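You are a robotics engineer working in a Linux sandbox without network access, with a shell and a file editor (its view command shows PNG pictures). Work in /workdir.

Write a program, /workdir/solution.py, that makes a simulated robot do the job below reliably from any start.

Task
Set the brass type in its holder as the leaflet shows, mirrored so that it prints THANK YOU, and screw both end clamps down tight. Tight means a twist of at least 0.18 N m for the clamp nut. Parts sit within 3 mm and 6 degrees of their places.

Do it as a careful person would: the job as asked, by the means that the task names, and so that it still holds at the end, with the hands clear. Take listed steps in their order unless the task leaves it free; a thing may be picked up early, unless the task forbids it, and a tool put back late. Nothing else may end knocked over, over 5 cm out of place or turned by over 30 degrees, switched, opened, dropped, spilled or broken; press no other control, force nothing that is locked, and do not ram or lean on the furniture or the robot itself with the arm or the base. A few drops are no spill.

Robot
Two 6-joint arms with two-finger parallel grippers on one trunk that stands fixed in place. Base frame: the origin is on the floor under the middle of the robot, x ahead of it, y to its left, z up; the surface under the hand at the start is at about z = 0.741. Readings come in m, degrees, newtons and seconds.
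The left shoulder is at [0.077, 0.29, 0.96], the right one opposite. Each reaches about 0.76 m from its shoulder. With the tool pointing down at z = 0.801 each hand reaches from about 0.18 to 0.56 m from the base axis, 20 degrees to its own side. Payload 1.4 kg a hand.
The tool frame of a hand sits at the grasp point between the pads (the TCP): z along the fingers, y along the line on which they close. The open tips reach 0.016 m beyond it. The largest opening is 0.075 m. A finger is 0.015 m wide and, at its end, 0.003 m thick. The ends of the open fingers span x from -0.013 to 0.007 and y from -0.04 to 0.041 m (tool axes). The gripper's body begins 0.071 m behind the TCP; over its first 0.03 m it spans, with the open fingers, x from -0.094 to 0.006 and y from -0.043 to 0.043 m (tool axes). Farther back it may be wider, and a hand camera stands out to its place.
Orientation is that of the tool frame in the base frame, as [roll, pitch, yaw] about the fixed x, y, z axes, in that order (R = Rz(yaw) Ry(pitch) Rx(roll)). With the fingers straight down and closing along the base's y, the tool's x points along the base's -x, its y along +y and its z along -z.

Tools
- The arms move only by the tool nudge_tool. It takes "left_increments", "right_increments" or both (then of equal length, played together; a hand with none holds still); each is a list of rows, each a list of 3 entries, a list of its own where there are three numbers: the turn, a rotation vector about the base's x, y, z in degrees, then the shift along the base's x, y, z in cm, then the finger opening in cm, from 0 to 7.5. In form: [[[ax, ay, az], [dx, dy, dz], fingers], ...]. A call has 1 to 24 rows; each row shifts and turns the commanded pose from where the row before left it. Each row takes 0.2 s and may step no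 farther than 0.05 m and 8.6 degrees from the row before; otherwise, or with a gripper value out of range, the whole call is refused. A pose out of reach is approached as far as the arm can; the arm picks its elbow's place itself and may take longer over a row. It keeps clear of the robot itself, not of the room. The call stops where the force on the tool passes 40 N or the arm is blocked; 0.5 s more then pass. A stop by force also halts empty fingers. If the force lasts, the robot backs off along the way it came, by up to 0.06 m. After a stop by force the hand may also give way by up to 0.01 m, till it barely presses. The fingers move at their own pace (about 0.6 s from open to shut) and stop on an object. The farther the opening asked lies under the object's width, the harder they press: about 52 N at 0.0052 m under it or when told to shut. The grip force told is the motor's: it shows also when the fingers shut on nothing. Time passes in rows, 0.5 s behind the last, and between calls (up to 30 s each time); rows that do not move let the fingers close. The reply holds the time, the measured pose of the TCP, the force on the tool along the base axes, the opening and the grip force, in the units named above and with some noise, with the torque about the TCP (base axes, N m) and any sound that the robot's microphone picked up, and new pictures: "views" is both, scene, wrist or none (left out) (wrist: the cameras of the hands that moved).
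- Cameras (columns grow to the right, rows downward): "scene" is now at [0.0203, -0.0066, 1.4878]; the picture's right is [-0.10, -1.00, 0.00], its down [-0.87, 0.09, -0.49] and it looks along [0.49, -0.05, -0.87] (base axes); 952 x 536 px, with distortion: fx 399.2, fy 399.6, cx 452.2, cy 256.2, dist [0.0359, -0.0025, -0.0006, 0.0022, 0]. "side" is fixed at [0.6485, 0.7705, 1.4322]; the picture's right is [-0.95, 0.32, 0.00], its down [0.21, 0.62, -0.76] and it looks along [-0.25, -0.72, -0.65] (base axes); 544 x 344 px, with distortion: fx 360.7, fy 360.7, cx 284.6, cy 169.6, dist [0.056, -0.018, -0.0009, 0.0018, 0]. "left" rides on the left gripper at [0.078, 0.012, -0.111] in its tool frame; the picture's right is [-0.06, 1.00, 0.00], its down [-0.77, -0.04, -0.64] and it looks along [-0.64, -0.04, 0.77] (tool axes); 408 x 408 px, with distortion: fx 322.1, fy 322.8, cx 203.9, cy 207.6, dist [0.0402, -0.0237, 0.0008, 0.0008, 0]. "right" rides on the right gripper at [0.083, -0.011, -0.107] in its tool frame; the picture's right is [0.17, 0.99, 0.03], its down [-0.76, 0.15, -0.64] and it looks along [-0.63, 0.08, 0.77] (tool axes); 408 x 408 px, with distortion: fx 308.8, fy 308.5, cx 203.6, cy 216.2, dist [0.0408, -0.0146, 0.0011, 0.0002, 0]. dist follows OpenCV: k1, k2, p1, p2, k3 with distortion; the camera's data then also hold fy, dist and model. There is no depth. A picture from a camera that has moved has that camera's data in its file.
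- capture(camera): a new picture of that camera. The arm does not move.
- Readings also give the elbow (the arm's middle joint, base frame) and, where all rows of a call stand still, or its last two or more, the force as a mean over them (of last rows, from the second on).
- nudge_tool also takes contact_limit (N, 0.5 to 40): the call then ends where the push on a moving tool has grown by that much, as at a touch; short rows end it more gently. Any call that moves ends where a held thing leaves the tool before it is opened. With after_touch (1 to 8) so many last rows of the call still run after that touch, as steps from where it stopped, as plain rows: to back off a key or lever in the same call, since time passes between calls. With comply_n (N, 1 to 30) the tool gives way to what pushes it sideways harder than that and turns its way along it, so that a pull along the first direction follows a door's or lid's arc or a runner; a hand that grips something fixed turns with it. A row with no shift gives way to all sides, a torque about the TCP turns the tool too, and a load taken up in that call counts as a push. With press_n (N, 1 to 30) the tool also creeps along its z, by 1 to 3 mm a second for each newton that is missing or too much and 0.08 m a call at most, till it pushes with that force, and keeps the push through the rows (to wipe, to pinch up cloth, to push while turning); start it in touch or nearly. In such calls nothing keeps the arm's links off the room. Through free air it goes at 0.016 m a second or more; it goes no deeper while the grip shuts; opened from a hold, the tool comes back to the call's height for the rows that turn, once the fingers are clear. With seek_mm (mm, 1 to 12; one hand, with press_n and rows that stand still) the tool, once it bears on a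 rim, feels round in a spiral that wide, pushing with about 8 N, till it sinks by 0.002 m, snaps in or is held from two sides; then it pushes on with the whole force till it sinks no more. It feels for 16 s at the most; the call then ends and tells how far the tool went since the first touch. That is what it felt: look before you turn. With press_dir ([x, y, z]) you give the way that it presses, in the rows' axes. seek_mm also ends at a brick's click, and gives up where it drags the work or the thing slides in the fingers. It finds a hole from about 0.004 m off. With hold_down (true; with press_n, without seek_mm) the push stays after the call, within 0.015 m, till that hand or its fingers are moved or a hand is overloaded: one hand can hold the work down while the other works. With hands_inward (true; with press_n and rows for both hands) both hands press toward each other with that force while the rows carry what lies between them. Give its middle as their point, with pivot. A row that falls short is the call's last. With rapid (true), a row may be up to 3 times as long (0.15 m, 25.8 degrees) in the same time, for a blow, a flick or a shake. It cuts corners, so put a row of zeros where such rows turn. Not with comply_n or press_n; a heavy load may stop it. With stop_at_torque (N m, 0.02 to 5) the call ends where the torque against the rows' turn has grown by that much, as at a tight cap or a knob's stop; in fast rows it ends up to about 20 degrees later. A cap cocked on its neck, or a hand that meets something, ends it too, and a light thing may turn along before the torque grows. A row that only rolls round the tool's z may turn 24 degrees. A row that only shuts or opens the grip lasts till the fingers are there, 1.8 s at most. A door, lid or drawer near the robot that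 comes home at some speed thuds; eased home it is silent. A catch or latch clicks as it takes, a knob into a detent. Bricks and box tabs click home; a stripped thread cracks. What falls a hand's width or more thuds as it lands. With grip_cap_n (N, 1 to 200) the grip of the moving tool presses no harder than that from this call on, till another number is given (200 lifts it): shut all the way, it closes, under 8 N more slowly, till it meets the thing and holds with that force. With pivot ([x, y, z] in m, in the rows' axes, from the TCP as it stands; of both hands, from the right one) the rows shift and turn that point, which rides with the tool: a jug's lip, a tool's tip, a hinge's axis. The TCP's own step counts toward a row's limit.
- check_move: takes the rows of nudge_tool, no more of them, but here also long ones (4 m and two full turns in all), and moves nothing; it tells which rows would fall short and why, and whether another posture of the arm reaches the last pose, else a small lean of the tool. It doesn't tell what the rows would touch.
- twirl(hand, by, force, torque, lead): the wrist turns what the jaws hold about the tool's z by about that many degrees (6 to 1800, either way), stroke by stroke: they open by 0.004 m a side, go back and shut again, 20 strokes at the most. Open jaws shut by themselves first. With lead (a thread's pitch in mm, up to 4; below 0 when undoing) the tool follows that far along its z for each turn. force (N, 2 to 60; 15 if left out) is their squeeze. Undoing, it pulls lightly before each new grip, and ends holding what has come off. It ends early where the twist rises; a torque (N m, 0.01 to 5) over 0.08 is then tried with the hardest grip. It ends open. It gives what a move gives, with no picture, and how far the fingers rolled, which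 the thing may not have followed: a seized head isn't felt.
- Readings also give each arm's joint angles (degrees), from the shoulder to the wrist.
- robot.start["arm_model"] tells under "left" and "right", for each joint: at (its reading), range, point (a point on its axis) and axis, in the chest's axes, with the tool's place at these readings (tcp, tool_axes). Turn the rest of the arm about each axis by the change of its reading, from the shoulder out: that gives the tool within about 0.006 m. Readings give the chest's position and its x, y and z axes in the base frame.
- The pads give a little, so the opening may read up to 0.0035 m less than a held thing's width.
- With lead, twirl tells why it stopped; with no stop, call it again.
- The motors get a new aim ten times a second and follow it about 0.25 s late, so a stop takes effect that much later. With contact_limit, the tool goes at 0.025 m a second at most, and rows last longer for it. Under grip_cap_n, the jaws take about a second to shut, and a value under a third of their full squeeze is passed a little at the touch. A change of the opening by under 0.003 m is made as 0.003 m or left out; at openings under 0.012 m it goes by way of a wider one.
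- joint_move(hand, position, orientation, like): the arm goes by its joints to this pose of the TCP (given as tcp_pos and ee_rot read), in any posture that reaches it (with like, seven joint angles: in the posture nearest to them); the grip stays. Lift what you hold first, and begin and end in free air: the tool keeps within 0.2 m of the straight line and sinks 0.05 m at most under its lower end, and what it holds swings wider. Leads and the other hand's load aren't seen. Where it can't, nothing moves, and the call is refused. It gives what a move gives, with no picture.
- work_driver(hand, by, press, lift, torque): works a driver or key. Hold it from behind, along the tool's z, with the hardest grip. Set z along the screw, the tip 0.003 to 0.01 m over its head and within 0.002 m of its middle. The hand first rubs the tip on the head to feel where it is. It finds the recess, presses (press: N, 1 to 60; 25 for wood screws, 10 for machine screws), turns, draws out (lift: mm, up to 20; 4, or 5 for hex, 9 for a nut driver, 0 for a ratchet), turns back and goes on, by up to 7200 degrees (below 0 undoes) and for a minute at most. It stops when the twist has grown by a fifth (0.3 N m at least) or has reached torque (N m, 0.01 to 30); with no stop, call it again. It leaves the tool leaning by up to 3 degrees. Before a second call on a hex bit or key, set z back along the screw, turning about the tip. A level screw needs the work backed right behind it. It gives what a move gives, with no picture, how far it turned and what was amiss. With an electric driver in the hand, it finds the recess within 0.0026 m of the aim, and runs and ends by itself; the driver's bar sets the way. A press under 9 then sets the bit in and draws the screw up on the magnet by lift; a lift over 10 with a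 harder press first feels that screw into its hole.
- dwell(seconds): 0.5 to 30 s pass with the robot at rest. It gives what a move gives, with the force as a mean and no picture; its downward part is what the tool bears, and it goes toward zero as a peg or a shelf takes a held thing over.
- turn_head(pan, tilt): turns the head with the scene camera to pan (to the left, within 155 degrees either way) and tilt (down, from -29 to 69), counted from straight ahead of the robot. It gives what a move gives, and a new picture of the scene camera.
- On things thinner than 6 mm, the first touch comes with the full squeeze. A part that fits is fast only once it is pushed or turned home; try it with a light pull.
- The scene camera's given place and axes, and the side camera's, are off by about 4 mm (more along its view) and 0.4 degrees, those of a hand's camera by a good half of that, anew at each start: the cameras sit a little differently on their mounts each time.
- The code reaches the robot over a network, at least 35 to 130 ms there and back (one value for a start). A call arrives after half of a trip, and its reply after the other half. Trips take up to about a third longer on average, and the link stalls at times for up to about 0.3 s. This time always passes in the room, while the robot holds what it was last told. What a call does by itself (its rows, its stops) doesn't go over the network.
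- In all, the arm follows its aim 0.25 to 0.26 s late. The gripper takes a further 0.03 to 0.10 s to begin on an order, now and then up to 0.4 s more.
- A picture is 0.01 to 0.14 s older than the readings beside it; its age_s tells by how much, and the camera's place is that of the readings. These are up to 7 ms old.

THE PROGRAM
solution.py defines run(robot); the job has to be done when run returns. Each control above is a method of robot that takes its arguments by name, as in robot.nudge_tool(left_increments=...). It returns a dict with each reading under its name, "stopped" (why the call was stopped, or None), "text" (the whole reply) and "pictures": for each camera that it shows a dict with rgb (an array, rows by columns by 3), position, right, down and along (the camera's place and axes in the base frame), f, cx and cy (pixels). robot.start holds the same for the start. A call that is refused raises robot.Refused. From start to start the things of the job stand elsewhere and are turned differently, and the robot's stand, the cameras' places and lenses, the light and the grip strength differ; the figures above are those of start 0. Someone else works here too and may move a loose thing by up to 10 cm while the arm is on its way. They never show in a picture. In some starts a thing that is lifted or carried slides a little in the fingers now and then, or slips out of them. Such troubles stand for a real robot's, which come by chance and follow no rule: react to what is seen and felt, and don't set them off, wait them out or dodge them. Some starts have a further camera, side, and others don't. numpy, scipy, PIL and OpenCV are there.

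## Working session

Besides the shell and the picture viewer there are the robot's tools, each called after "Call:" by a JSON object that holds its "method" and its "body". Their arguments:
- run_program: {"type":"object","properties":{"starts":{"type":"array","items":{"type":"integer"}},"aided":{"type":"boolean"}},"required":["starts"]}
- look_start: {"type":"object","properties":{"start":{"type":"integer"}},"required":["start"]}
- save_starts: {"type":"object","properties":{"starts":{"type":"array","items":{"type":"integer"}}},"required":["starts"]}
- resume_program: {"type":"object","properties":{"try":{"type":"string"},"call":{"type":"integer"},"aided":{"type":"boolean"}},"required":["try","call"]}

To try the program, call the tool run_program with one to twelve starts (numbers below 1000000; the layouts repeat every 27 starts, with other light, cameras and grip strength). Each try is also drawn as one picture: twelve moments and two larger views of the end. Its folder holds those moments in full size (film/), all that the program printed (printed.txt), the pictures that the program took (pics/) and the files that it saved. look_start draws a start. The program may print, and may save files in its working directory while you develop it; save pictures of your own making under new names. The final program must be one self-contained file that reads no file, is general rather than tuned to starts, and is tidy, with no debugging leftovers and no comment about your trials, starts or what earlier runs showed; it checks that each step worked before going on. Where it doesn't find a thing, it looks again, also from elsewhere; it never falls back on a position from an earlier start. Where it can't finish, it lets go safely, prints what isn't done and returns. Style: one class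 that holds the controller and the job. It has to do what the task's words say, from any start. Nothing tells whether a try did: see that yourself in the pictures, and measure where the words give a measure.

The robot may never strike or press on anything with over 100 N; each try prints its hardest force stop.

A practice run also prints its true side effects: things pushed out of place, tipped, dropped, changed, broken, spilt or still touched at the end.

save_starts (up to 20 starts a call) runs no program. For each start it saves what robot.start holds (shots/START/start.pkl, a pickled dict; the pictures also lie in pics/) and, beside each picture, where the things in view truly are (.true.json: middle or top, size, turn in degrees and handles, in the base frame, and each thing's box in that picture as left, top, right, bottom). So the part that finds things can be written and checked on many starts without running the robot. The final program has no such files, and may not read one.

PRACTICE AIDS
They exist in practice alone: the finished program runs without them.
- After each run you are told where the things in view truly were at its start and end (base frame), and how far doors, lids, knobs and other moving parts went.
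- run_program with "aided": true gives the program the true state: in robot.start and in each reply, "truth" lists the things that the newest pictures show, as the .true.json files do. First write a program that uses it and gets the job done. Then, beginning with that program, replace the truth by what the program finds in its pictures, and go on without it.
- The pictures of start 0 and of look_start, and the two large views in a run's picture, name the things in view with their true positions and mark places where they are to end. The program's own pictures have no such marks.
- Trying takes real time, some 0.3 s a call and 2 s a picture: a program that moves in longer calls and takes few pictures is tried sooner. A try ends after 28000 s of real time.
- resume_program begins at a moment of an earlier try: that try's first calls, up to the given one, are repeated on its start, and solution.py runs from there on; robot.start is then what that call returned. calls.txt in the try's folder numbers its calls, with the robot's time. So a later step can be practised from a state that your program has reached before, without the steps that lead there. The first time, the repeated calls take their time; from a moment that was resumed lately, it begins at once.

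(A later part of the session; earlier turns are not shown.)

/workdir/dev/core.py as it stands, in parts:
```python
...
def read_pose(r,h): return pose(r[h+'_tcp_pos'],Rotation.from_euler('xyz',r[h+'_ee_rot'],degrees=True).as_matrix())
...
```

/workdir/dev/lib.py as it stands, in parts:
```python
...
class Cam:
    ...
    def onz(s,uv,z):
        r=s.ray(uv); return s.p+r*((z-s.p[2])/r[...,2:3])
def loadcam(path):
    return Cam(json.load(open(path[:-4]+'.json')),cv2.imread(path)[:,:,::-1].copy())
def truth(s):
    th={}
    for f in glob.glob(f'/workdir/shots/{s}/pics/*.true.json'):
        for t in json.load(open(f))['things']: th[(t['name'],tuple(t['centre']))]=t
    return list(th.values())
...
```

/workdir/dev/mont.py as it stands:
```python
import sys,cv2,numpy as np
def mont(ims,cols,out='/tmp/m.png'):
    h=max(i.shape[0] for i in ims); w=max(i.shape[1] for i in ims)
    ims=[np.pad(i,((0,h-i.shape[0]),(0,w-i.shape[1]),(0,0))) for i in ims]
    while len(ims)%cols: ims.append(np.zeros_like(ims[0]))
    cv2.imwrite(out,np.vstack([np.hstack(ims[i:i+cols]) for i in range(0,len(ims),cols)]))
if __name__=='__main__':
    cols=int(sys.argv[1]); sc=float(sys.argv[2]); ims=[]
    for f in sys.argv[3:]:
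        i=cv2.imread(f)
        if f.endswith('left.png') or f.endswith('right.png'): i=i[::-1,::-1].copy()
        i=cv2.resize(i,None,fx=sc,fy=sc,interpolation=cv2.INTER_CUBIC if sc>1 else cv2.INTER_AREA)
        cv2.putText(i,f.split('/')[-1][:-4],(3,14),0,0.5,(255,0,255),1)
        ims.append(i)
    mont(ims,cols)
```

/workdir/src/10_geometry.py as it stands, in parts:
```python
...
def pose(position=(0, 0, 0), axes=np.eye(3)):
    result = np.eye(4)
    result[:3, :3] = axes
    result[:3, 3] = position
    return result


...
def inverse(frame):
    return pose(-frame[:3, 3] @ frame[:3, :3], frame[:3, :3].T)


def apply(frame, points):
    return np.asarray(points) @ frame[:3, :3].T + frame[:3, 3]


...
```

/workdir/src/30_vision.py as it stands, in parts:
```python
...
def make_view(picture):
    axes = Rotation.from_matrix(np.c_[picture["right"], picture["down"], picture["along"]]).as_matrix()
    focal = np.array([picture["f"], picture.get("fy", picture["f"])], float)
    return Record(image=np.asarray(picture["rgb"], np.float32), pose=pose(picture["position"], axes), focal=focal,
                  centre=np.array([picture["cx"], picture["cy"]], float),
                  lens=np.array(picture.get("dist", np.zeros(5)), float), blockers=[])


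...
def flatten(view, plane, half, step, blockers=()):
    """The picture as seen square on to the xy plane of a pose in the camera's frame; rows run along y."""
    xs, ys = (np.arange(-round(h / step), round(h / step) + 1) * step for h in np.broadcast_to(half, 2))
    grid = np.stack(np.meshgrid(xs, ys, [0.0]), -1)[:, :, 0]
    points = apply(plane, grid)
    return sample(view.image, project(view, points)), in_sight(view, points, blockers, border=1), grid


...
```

View /workdir/start0/pics/000_scene.png

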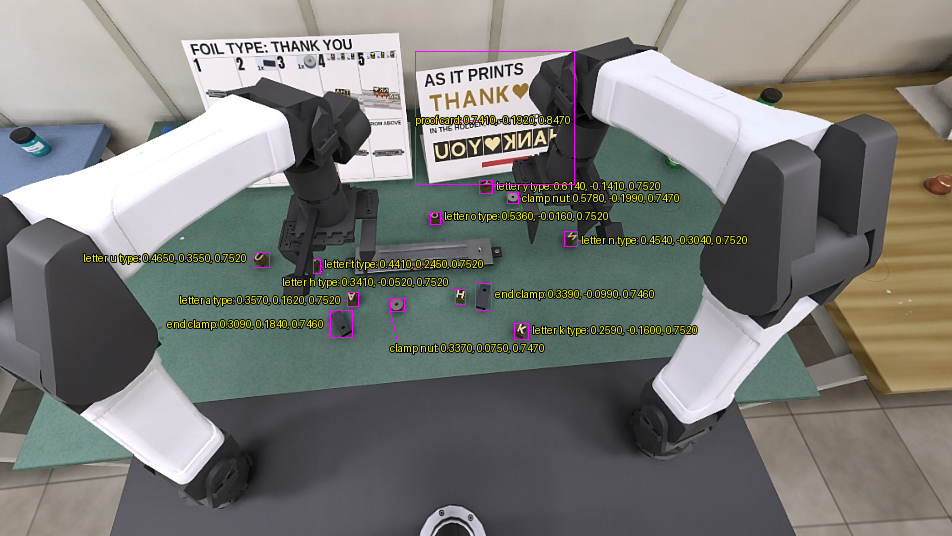

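```bash
cd /workdir && cat dev/e1.py dev/e2.py dev/lib.py | head -220; ls runs runs/*/ | head -120; cat shots/0/pics/000_scene.true.json | head -60
```

```text
class Exp(Logged):
    def rel(s,arm,reply):
        v=s.hand_view(arm,reply); pred=inverse(s.holder())@s.tool(arm); f=s.see_holder(arm,v)
        return (inverse(f.pose)@arm.mount if f else None),pred,f
    def work(s):
        s.find_holder(); H=s.holder(); s.say('holder',H[:3,3]*1e3,yaw_of(H)/DEG)
        a=s.arms[0]
        def at(x,y,z,head,lean): return s.holder()@pose((x,y,z),tool_axes(head*DEG,lean*DEG))
        for k,(x,y,z,head,lean) in enumerate(((-.04,-.04,.12,60,10),(-.06,0,.09,0,15),(-.02,-.02,.08,100,10),(0,0,.06,0,20))):
            r=s.follow(a,[s.joints_for(a,at(x,y,z,head,lean))],views='wrist'); m,p,f=s.rel(a,r)
            s.say('look',None if m is None else (mismatch(p,m)*[1e3,1e3,1e3,57,57,57],round(f.share,2),f.count),s.errors(a)[:11]*np.r_[[1e3]*3,[57.3]*8])
        q0=a.joints.copy(); c0=a.command.copy(); m0=m
        def true_dq(m): return (s.joints_for(a,s.holder()@m)-s.joints_for(a,s.holder()@m0))
        def report(tag,r):
            keep=copy.deepcopy(s.belief); m,p,f=s.rel(a,r); s.belief=keep
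            if m is None: return s.say(tag,'no fit')
            rd=mismatch(inverse(s.holder())@true_pose(a.chain,s.errors(a),q0),inverse(s.holder())@true_pose(a.chain,s.errors(a),a.joints))
            s.say(tag,'e',(a.command-a.joints)/DEG,'read',rd[:3]*1e3,'true-read',(mismatch(m0,m)-rd)[:3]*1e3)
        for j,amp in ((0,.25),(4,.35),(3,.35)):
            for d in (4,0,-1,-1,-1,-1,-1,0,1,1):
                c=a.command.copy()
                if d: c[j]+=d*amp*DEG
                else: c[j]=a.joints[j]
                report(f'J{j+1} {d}',s.drive(a,[c,c],views='wrist'))
            report('back',s.follow(a,[q0],views='wrist'))
        for j in (0,1,2,3,4):
            for rows in (1,3):
                out=[]
                for amp in (.8,1.1,1.4,1.8,2.4):
                    o=[]
                    for sg in (1,1,1,-1,-1,-1):
                        q=a.joints.copy(); mid=q+a.lag.mean(0); c=mid.copy(); c[j]+=sg*amp*(a.lag[0,j]-a.lag[1,j])/2
                        s.drive(a,[c]*rows+[mid]); o.append((a.joints-q)[j]/DEG)
                    s.say(f'pulse J{j+1} rows{rows} amp{amp}',np.array(o),'others',(a.joints-q)/DEG)
                s.follow(a,[q0])
        rng=np.random.default_rng(0); E=[]
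        for k in range(24):
            T=at(*(rng.uniform(-1,1,3)*(.02,.01,.003)[k//8]+[0,0,.07]),0,20); q=s.joints_for(a,T); s.follow(a,[q],pace=.5)
            s.say('follow',(a.joints-q)/DEG,mismatch(T,s.tool(a))[:3]*1e3)
        s.park(a)
JOB=Exp
class Exp(Logged):
    def work(s):
        a=s.arms[0]; s.park(s.arms[1]); s.park(a)
        def jm(T): s.call("joint_move", hand=a.hand, position=T[:3, 3].tolist(),orientation=Rotation.from_matrix(T[:3, :3]).as_euler("xyz", degrees=True).tolist()); a.command=solve_joints(a.chain,T)
        T=pose((.45,.05,.86),tool_axes(-90*DEG,20*DEG)); jm(T); q0=a.command.copy(); s.say('q',q0/DEG)
        def test(tag,j,amp,rows,n=24,**kw):
            O=[];F=[];P=[]
            for k in range(n):
                c=q0.copy(); c[j]+=amp*DEG*(k%2==0); c0=a.command.copy()
                s.drive(a,[c0+(c-c0)*(i+1)/rows for i in range(rows)],**kw); O.append((a.command-a.joints)/DEG); F.append(a.force); P.append(mismatch(forward(a.chain,a.command),a.reading)[:3]*1e3)
            O=np.array(O); P=np.array(P); s.say(tag,j+1,amp,rows,'mean',O.mean(0),'dstd',(O[2:]-O[:-2]).std(0)/1.41,'P',(P[2:]-P[:-2]).std(0)/1.41,'F',np.std(F,0))
            if amp>=1 and rows==1: s.say('   e3',O[:,2].round(1),'\n   e4',O[:,3].round(1))
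        for amp in (.04,.12,.4,1.2,4): test('J1',0,amp,1)
        test('J1',0,1.2,12); test('J1',0,1.2,1,contact_limit=30)
        for amp in (.3,2,7): test('J6',5,amp,1)
        for amp in (.5,1.5): test('J5',4,amp,1)
        for amp in (.5,2.5): test('J2',1,amp,1)
        test('J2',1,2.5,12)
JOB=Exp
import json,glob,pickle,cv2,numpy as np
from scipy.spatial.transform import Rotation as Rot
np.set_printoptions(precision=4,suppress=True,linewidth=160)
class Cam:
    def __init__(s,d,rgb=None):
        s.p=np.array(d['position'],float)
        s.R=Rot.from_matrix(np.array([d['right'],d['down'],d['along']]).T).as_matrix()
        s.K=np.array([[d['f'],0,d['cx']],[0,d.get('fy',d['f']),d['cy']],[0,0,1.]])
        s.dist=np.array(d.get('dist',np.zeros(5)),float)
        s.rgb=d.get('rgb',rgb)
    def pix(s,c):
        x,y=c[...,0]/c[...,2],c[...,1]/c[...,2]; k1,k2,p1,p2,k3=s.dist
        r=x*x+y*y; g=1+r*(k1+r*(k2+r*k3))
        return np.stack([s.K[0,0]*(x*g+2*p1*x*y+p2*(r+2*x*x))+s.K[0,2], s.K[1,1]*(y*g+p1*(r+2*y*y)+2*p2*x*y)+s.K[1,2]],-1)
    def proj(s,P): return s.pix((np.asarray(P,float)-s.p)@s.R)
    def ray(s,uv):
        uv=np.asarray(uv,float); n=cv2.undistortPoints(uv.reshape(-1,1,2),s.K,s.dist).reshape(uv.shape)
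        return np.concatenate([n,np.ones(uv.shape[:-1]+(1,))],-1)@s.R.T
    def onz(s,uv,z):
        r=s.ray(uv); return s.p+r*((z-s.p[2])/r[...,2:3])
def loadcam(path):
    return Cam(json.load(open(path[:-4]+'.json')),cv2.imread(path)[:,:,::-1].copy())
def truth(s):
    th={}
    for f in glob.glob(f'/workdir/shots/{s}/pics/*.true.json'):
        for t in json.load(open(f))['things']: th[(t['name'],tuple(t['centre']))]=t
    return list(th.values())
def rot(v): return Rot.from_rotvec(v).as_matrix()
def logR(R): return Rot.from_matrix(R).as_rotvec()
class Arm:
    def __init__(s,m,chest=(0,0,.96)):
        k=[0,1,3,4,5,6]
        s.at=np.radians(np.array(m['at'])[k]); s.pt=np.array(m['point'])[k]+chest; s.ax=np.array(m['axis'])[k]; s.ax/=np.linalg.norm(s.ax,axis=1)[:,None]
        s.lim=np.radians(np.array(m['range'])[k]); s.p=np.array(m['tcp'])+chest; s.R=Rot.from_matrix(np.array(m['tool_axes']).T).as_matrix()
    def fk(s,q,jac=False):
        R=np.eye(3); t=np.zeros(3); A=[];P=[]
        for i in range(6):
            A.append(R@s.ax[i]); P.append(R@s.pt[i]+t)
            Ri=rot(s.ax[i]*(q[i]-s.at[i])); t=t+R@(s.pt[i]-Ri@s.pt[i]); R=R@Ri
        p=R@s.p+t
        if jac: return p,R@s.R,np.vstack([np.cross(A,p-np.array(P)).T,np.array(A).T])
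        return p,R@s.R
    def ik(s,p,R,q):
        q=np.array(q,float)
        for _ in range(30):
            p0,R0,J=s.fk(q,True); e=np.r_[p-p0,logR(R@R0.T)]
            if np.abs(e).max()<1e-7: break
            q+=np.linalg.solve(J.T@J+1e-6*np.eye(6),J.T@e)
        return q
def pose(r,h): return np.array(r[h+'_tcp_pos']),Rot.from_euler('xyz',r[h+'_ee_rot'],degrees=True).as_matrix()
def joints(r,h): return np.radians(np.array(r[h+'_joint angles'])[[0,1,3,4,5,6]])
from scipy.ndimage import gaussian_filter1d
def T_(R,p):
    M=np.eye(4); M[:3,:3]=R; M[:3,3]=p; return M
def se3(x): return T_(rot(x[3:]),x[:3])
def ap(M,P): return np.asarray(P)@M[:3,:3].T+M[:3,3]
def find_edges(img,uv,nrm,reach,colour=None,prior=None):
    s=np.arange(-reach-2,reach+2.01,.5); tan=np.c_[-nrm[:,1],nrm[:,0]]
    prof=0
    for t in (-1.5,0,1.5):
        g=(uv[:,None]+s[None,:,None]*nrm[:,None]+t*tan[:,None]).astype(np.float32)
        prof=prof+cv2.remap(img,g[...,0],g[...,1],cv2.INTER_CUBIC,borderMode=cv2.BORDER_REPLICATE)/3
    d=gaussian_filter1d(prof,1.3,axis=1,order=1,mode='nearest')*2
    a=np.linalg.norm(d,axis=2) if colour is None else (d*colour[:,None]).sum(2)
    pk=(a[:,1:-1]>a[:,:-2])&(a[:,1:-1]>=a[:,2:])&(np.abs(s[1:-1])<=reach)
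    sc=np.where(pk,a[:,1:-1],-1)*np.exp(-.5*(s[1:-1]/(prior or reach*.7))**2)
    k=sc.argmax(1)+1; i=np.arange(len(uv)); l,m,r=a[i,k-1],a[i,k],a[i,k+1]
    off=s[k]+.25*(l-r)/np.minimum(l-2*m+r,-1e-9)
    return off,np.where(sc.max(1)>0,m,0)
def logpics(run):
    L=pickle.load(open(f'/workdir/runs/{run}/log.pkl','rb')); out=[]
    F={c:sorted(glob.glob(f'/workdir/runs/{run}/pics/*_{c}.png')) for c in ('left','right','scene','side')}
    k={c:0 for c in F}
    for e in L:
        for c,p in e['r']['pictures'].items():
            out.append((e,c,Cam(p,cv2.imread(F[c][k[c]])[:,:,::-1].copy()),F[c][k[c]])); k[c]+=1
    return L,out
from scipy.spatial import ConvexHull
FING=np.array([[-43.8,1.4,-28.8],[-6.9,-.1,14.4],[5.7,.3,15.8],[5.8,2.9,14],[5.9,7.4,-12.2],[6.05,26.25,-57.6]])*1e-3
def hull(P): return ConvexHull(P).equations
def boxpts(x0,x1,y0,y1,z0,z1): return np.array([[x,y,z] for x in (x0,x1) for y in (y0,y1) for z in (z0,z1)])
def grip_solids(w):
    a=np.array([[-7,0,16],[6,0,16],[6,3,15],[-7,3,15],[6,7.6,-12],[6,0,-12],[-30,0,-12],[-30,7.6,-12]])*1e-3
    b=np.array([[6,7.6,-12],[6,0,-12],[-30,0,-12],[-30,7.6,-12],[6,27,-58],[6,0,-58],[-70,0,-58],[-70,27,-58],[6,27,-90],[6,0,-90]])*1e-3
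    return [hull((p+[0,w/2,0])*[1,s,1]) for p in (a,b) for s in (1,-1)]+[hull(boxpts(-.1,.007,-.08,.08,-.12,-.055))]
def hidden(eye,P,planes,grow):
    a=planes[:,:3]@eye+planes[:,3]-grow; b=P@planes[:,:3].T+planes[:,3]-grow
    with np.errstate(divide='ignore',invalid='ignore'): t=a/(a-b)
    t0=np.where((a>0)&(b<=0),t,np.where((a>0)&(b>0),2,0)).max(1); t1=np.where((a<=0)&(b>0),t,1).min(1)
    return t0<t1
runs:
002_start1
004_start0
005_start0
005_start2
006_start0
006_start12
006_start19
006_start2
008_start0
008_start2
009_start0
010_start0

runs/002_start1/:
pics

runs/004_start0/:
calls.txt
film
film.png
pics
printed.txt
solution.py

runs/005_start0/:
calls.txt
film
film.png
log.pkl
pics
printed.txt
solution.py

runs/005_start2/:
calls.txt
film
film.png
log.pkl
pics
printed.txt
solution.py

runs/006_start0/:
calls.txt
film
film.png
log.pkl
pics
printed.txt
solution.py

runs/006_start12/:
calls.txt
film
film.png
log.pkl
pics
printed.txt
solution.py

runs/006_start19/:
calls.txt
film
film.png
log.pkl
pics
printed.txt
solution.py

runs/006_start2/:
calls.txt
film
film.png
log.pkl
pics
printed.txt
solution.py

runs/008_start0/:
calls.txt
film
film.png
log.pkl
notes.txt
pics
printed.txt
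solution.py

runs/008_start2/:
calls.txt
film
film.png
log.pkl
notes.txt
pics
printed.txt
solution.py

runs/009_start0/:
calls.txt
film
film.png
log.pkl
notes.txt
pics
printed.txt
solution.py

runs/010_start0/:
calls.txt
film
film.png
log.pkl
notes.txt
pics
printed.txt
solution.py
{"time_s": 0.0, "things": [{"name": "letter t type", "centre": [0.441, 0.245, 0.752], "size": [0.016, 0.021, 0.023], "yaw": -104.0, "tilt": 0, "foot_top_z": [0.741, 0.764], "box": [313, 259, 320, 273]}, {"name": "letter h type", "centre": [0.341, -0.052, 0.752], "size": [0.017, 0.021, 0.023], "yaw": 72.0, "tilt": 0, "foot_top_z": [0.741, 0.764], "box": [455, 289, 465, 304]}, {"name": "letter a type", "centre": [0.357, 0.162, 0.752], "size": [0.018, 0.021, 0.023], "yaw": 87.0, "tilt": 0, "foot_top_z": [0.741, 0.764], "box": [347, 292, 358, 306]}, {"name": "letter n type", "centre": [0.454, -0.304, 0.752], "size": [0.018, 0.021, 0.023], "yaw": 43.0, "tilt": 0, "foot_top_z": [0.741, 0.764], "box": [564, 231, 577, 246]}, {"name": "letter k type", "centre": [0.259, -0.16, 0.752], "size": [0.016, 0.021, 0.023], "yaw": 57.0, "tilt": 0, "foot_top_z": [0.741, 0.764], "box": [514, 323, 528, 339]}, {"name": "heart type", "centre": [0.606, 0.135, 0.752], "size": [0.021, 0.021, 0.023], "yaw": -130.0, "tilt": 0, "foot_top_z": [0.741, 0.764]}, {"name": "letter y type", "centre": [0.614, -0.141, 0.752], "size": [0.018, 0.021, 0.023], "yaw": -157.0, "tilt": 0, "foot_top_z": [0.741, 0.764], "box": [479, 180, 492, 193]}, {"name": "letter o type", "centre": [0.536, -0.016, 0.752], "size": [0.019, 0.021, 0.023], "yaw": -7.0, "tilt": 0, "foot_top_z": [0.741, 0.764], "box": [430, 212, 440, 224]}, {"name": "letter u type", "centre": [0.465, 0.355, 0.752], "size": [0.017, 0.021, 0.023], "yaw": -119.0, "tilt": 0, "foot_top_z":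 [0.741, 0.764], "box": [253, 252, 269, 267]}, {"name": "end clamp", "centre": [0.339, -0.099, 0.746], "size": [0.051, 0.021, 0.011], "yaw": -20.0, "tilt": 0, "foot_top_z": [0.741, 0.752], "box": [475, 283, 491, 310]}, {"name": "end clamp", "centre": [0.309, 0.184, 0.746], "size": [0.051, 0.021, 0.011], "yaw": -151.0, "tilt": 0, "foot_top_z": [0.741, 0.752], "box": [330, 310, 352, 337]}, {"name": "clamp nut", "centre": [0.578, -0.199, 0.747], "size": [0.026, 0.026, 0.012], "yaw": 157.0, "tilt": 0, "foot_top_z": [0.741, 0.753], "box": [507, 192, 518, 203]}, {"name": "clamp nut", "centre": [0.337, 0.075, 0.747], "size": [0.026, 0.026, 0.012], "yaw": -122.0, "tilt": 0, "foot_top_z": [0.741, 0.753], "box": [390, 298, 404, 311]}, {"name": "proof card", "centre": [0.741, -0.192, 0.847], "size": [0.38, 0.163, 0.213], "yaw": -85.0, "tilt": 0, "foot_top_z": [0.741, 0.954], "box": [415, 51, 574, 184]}]}
```

```bash
cd /workdir && python3 - <<'E'
import cv2,numpy as np,json
i=cv2.imread('shots/0/pics/000_side.png'); print(i.shape)
j=cv2.imread('shots/0/pics/000_scene.png')
a=cv2.resize(i,None,fx=2.2,fy=2.2,interpolation=cv2.INTER_CUBIC)
cv2.imwrite('/tmp/a.png',a)
E
ls runs/008_start0/film runs/010_start0/film; python3 -c "
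import cv2;print(cv2.imread('/workdir/runs/008_start0/film.png').shape)
import glob
for f in sorted(glob.glob('/workdir/runs/008_start0/film/*')): print(f,cv2.imread(f).shape if f.endswith('png') else '')"
```

```text
(344, 544, 3)
runs/008_start0/film:
00_0s.png
01_26s.png
02_48s.png
03_77s.png
04_99s.png
05_125s.png
06_157s.png
07_195s.png
08_242s.png
09_315s.png
10_391s.png
11_461s.png

runs/010_start0/film:
00_0s.png
01_21s.png
02_42s.png
03_63s.png
04_84s.png
05_107s.png
06_130s.png
07_166s.png
08_205s.png
09_253s.png
10_311s.png
11_386s.png
(1000, 1280, 3)
/workdir/runs/008_start0/film/00_0s.png (400, 640, 3)
/workdir/runs/008_start0/film/01_26s.png (400, 640, 3)
/workdir/runs/008_start0/film/02_48s.png (400, 640, 3)
/workdir/runs/008_start0/film/03_77s.png (400, 640, 3)
/workdir/runs/008_start0/film/04_99s.png (400, 640, 3)
/workdir/runs/008_start0/film/05_125s.png (400, 640, 3)
/workdir/runs/008_start0/film/06_157s.png (400, 640, 3)
/workdir/runs/008_start0/film/07_195s.png (400, 640, 3)
/workdir/runs/008_start0/film/08_242s.png (400, 640, 3)
/workdir/runs/008_start0/film/09_315s.png (400, 640, 3)
/workdir/runs/008_start0/film/10_391s.png (400, 640, 3)
/workdir/runs/008_start0/film/11_461s.png (400, 640, 3)
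```

View /tmp/a.png

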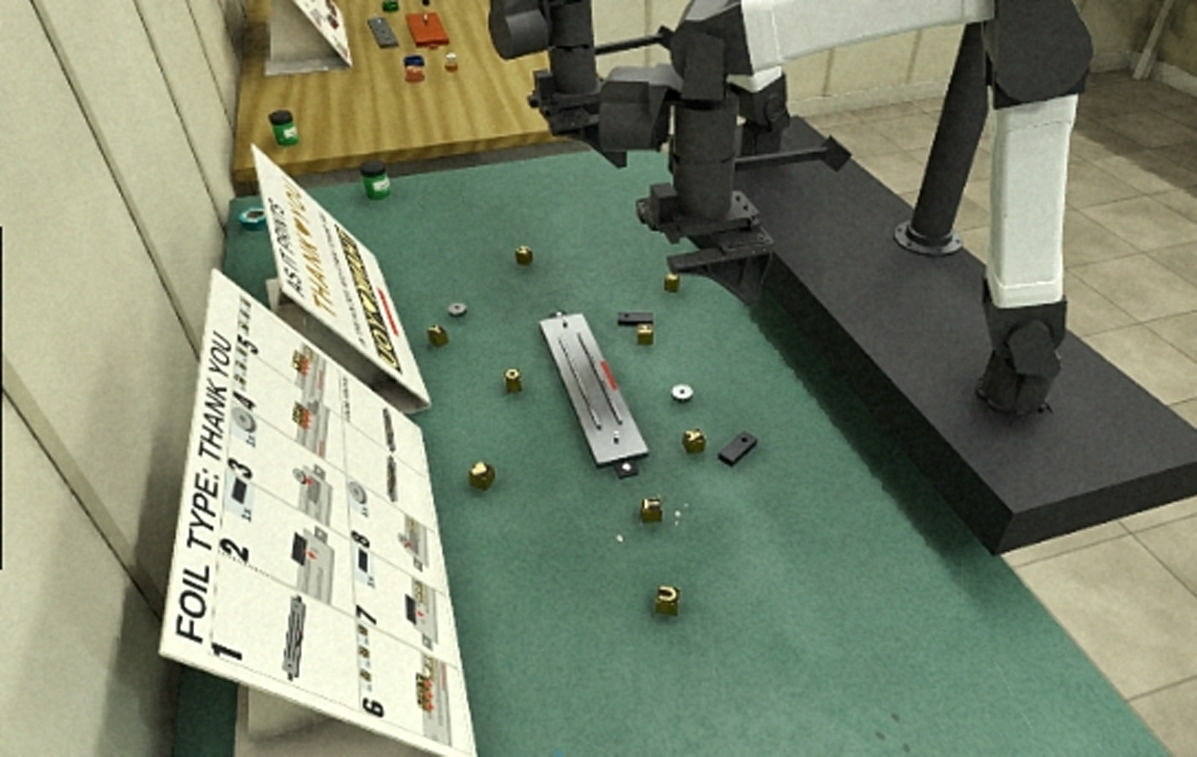

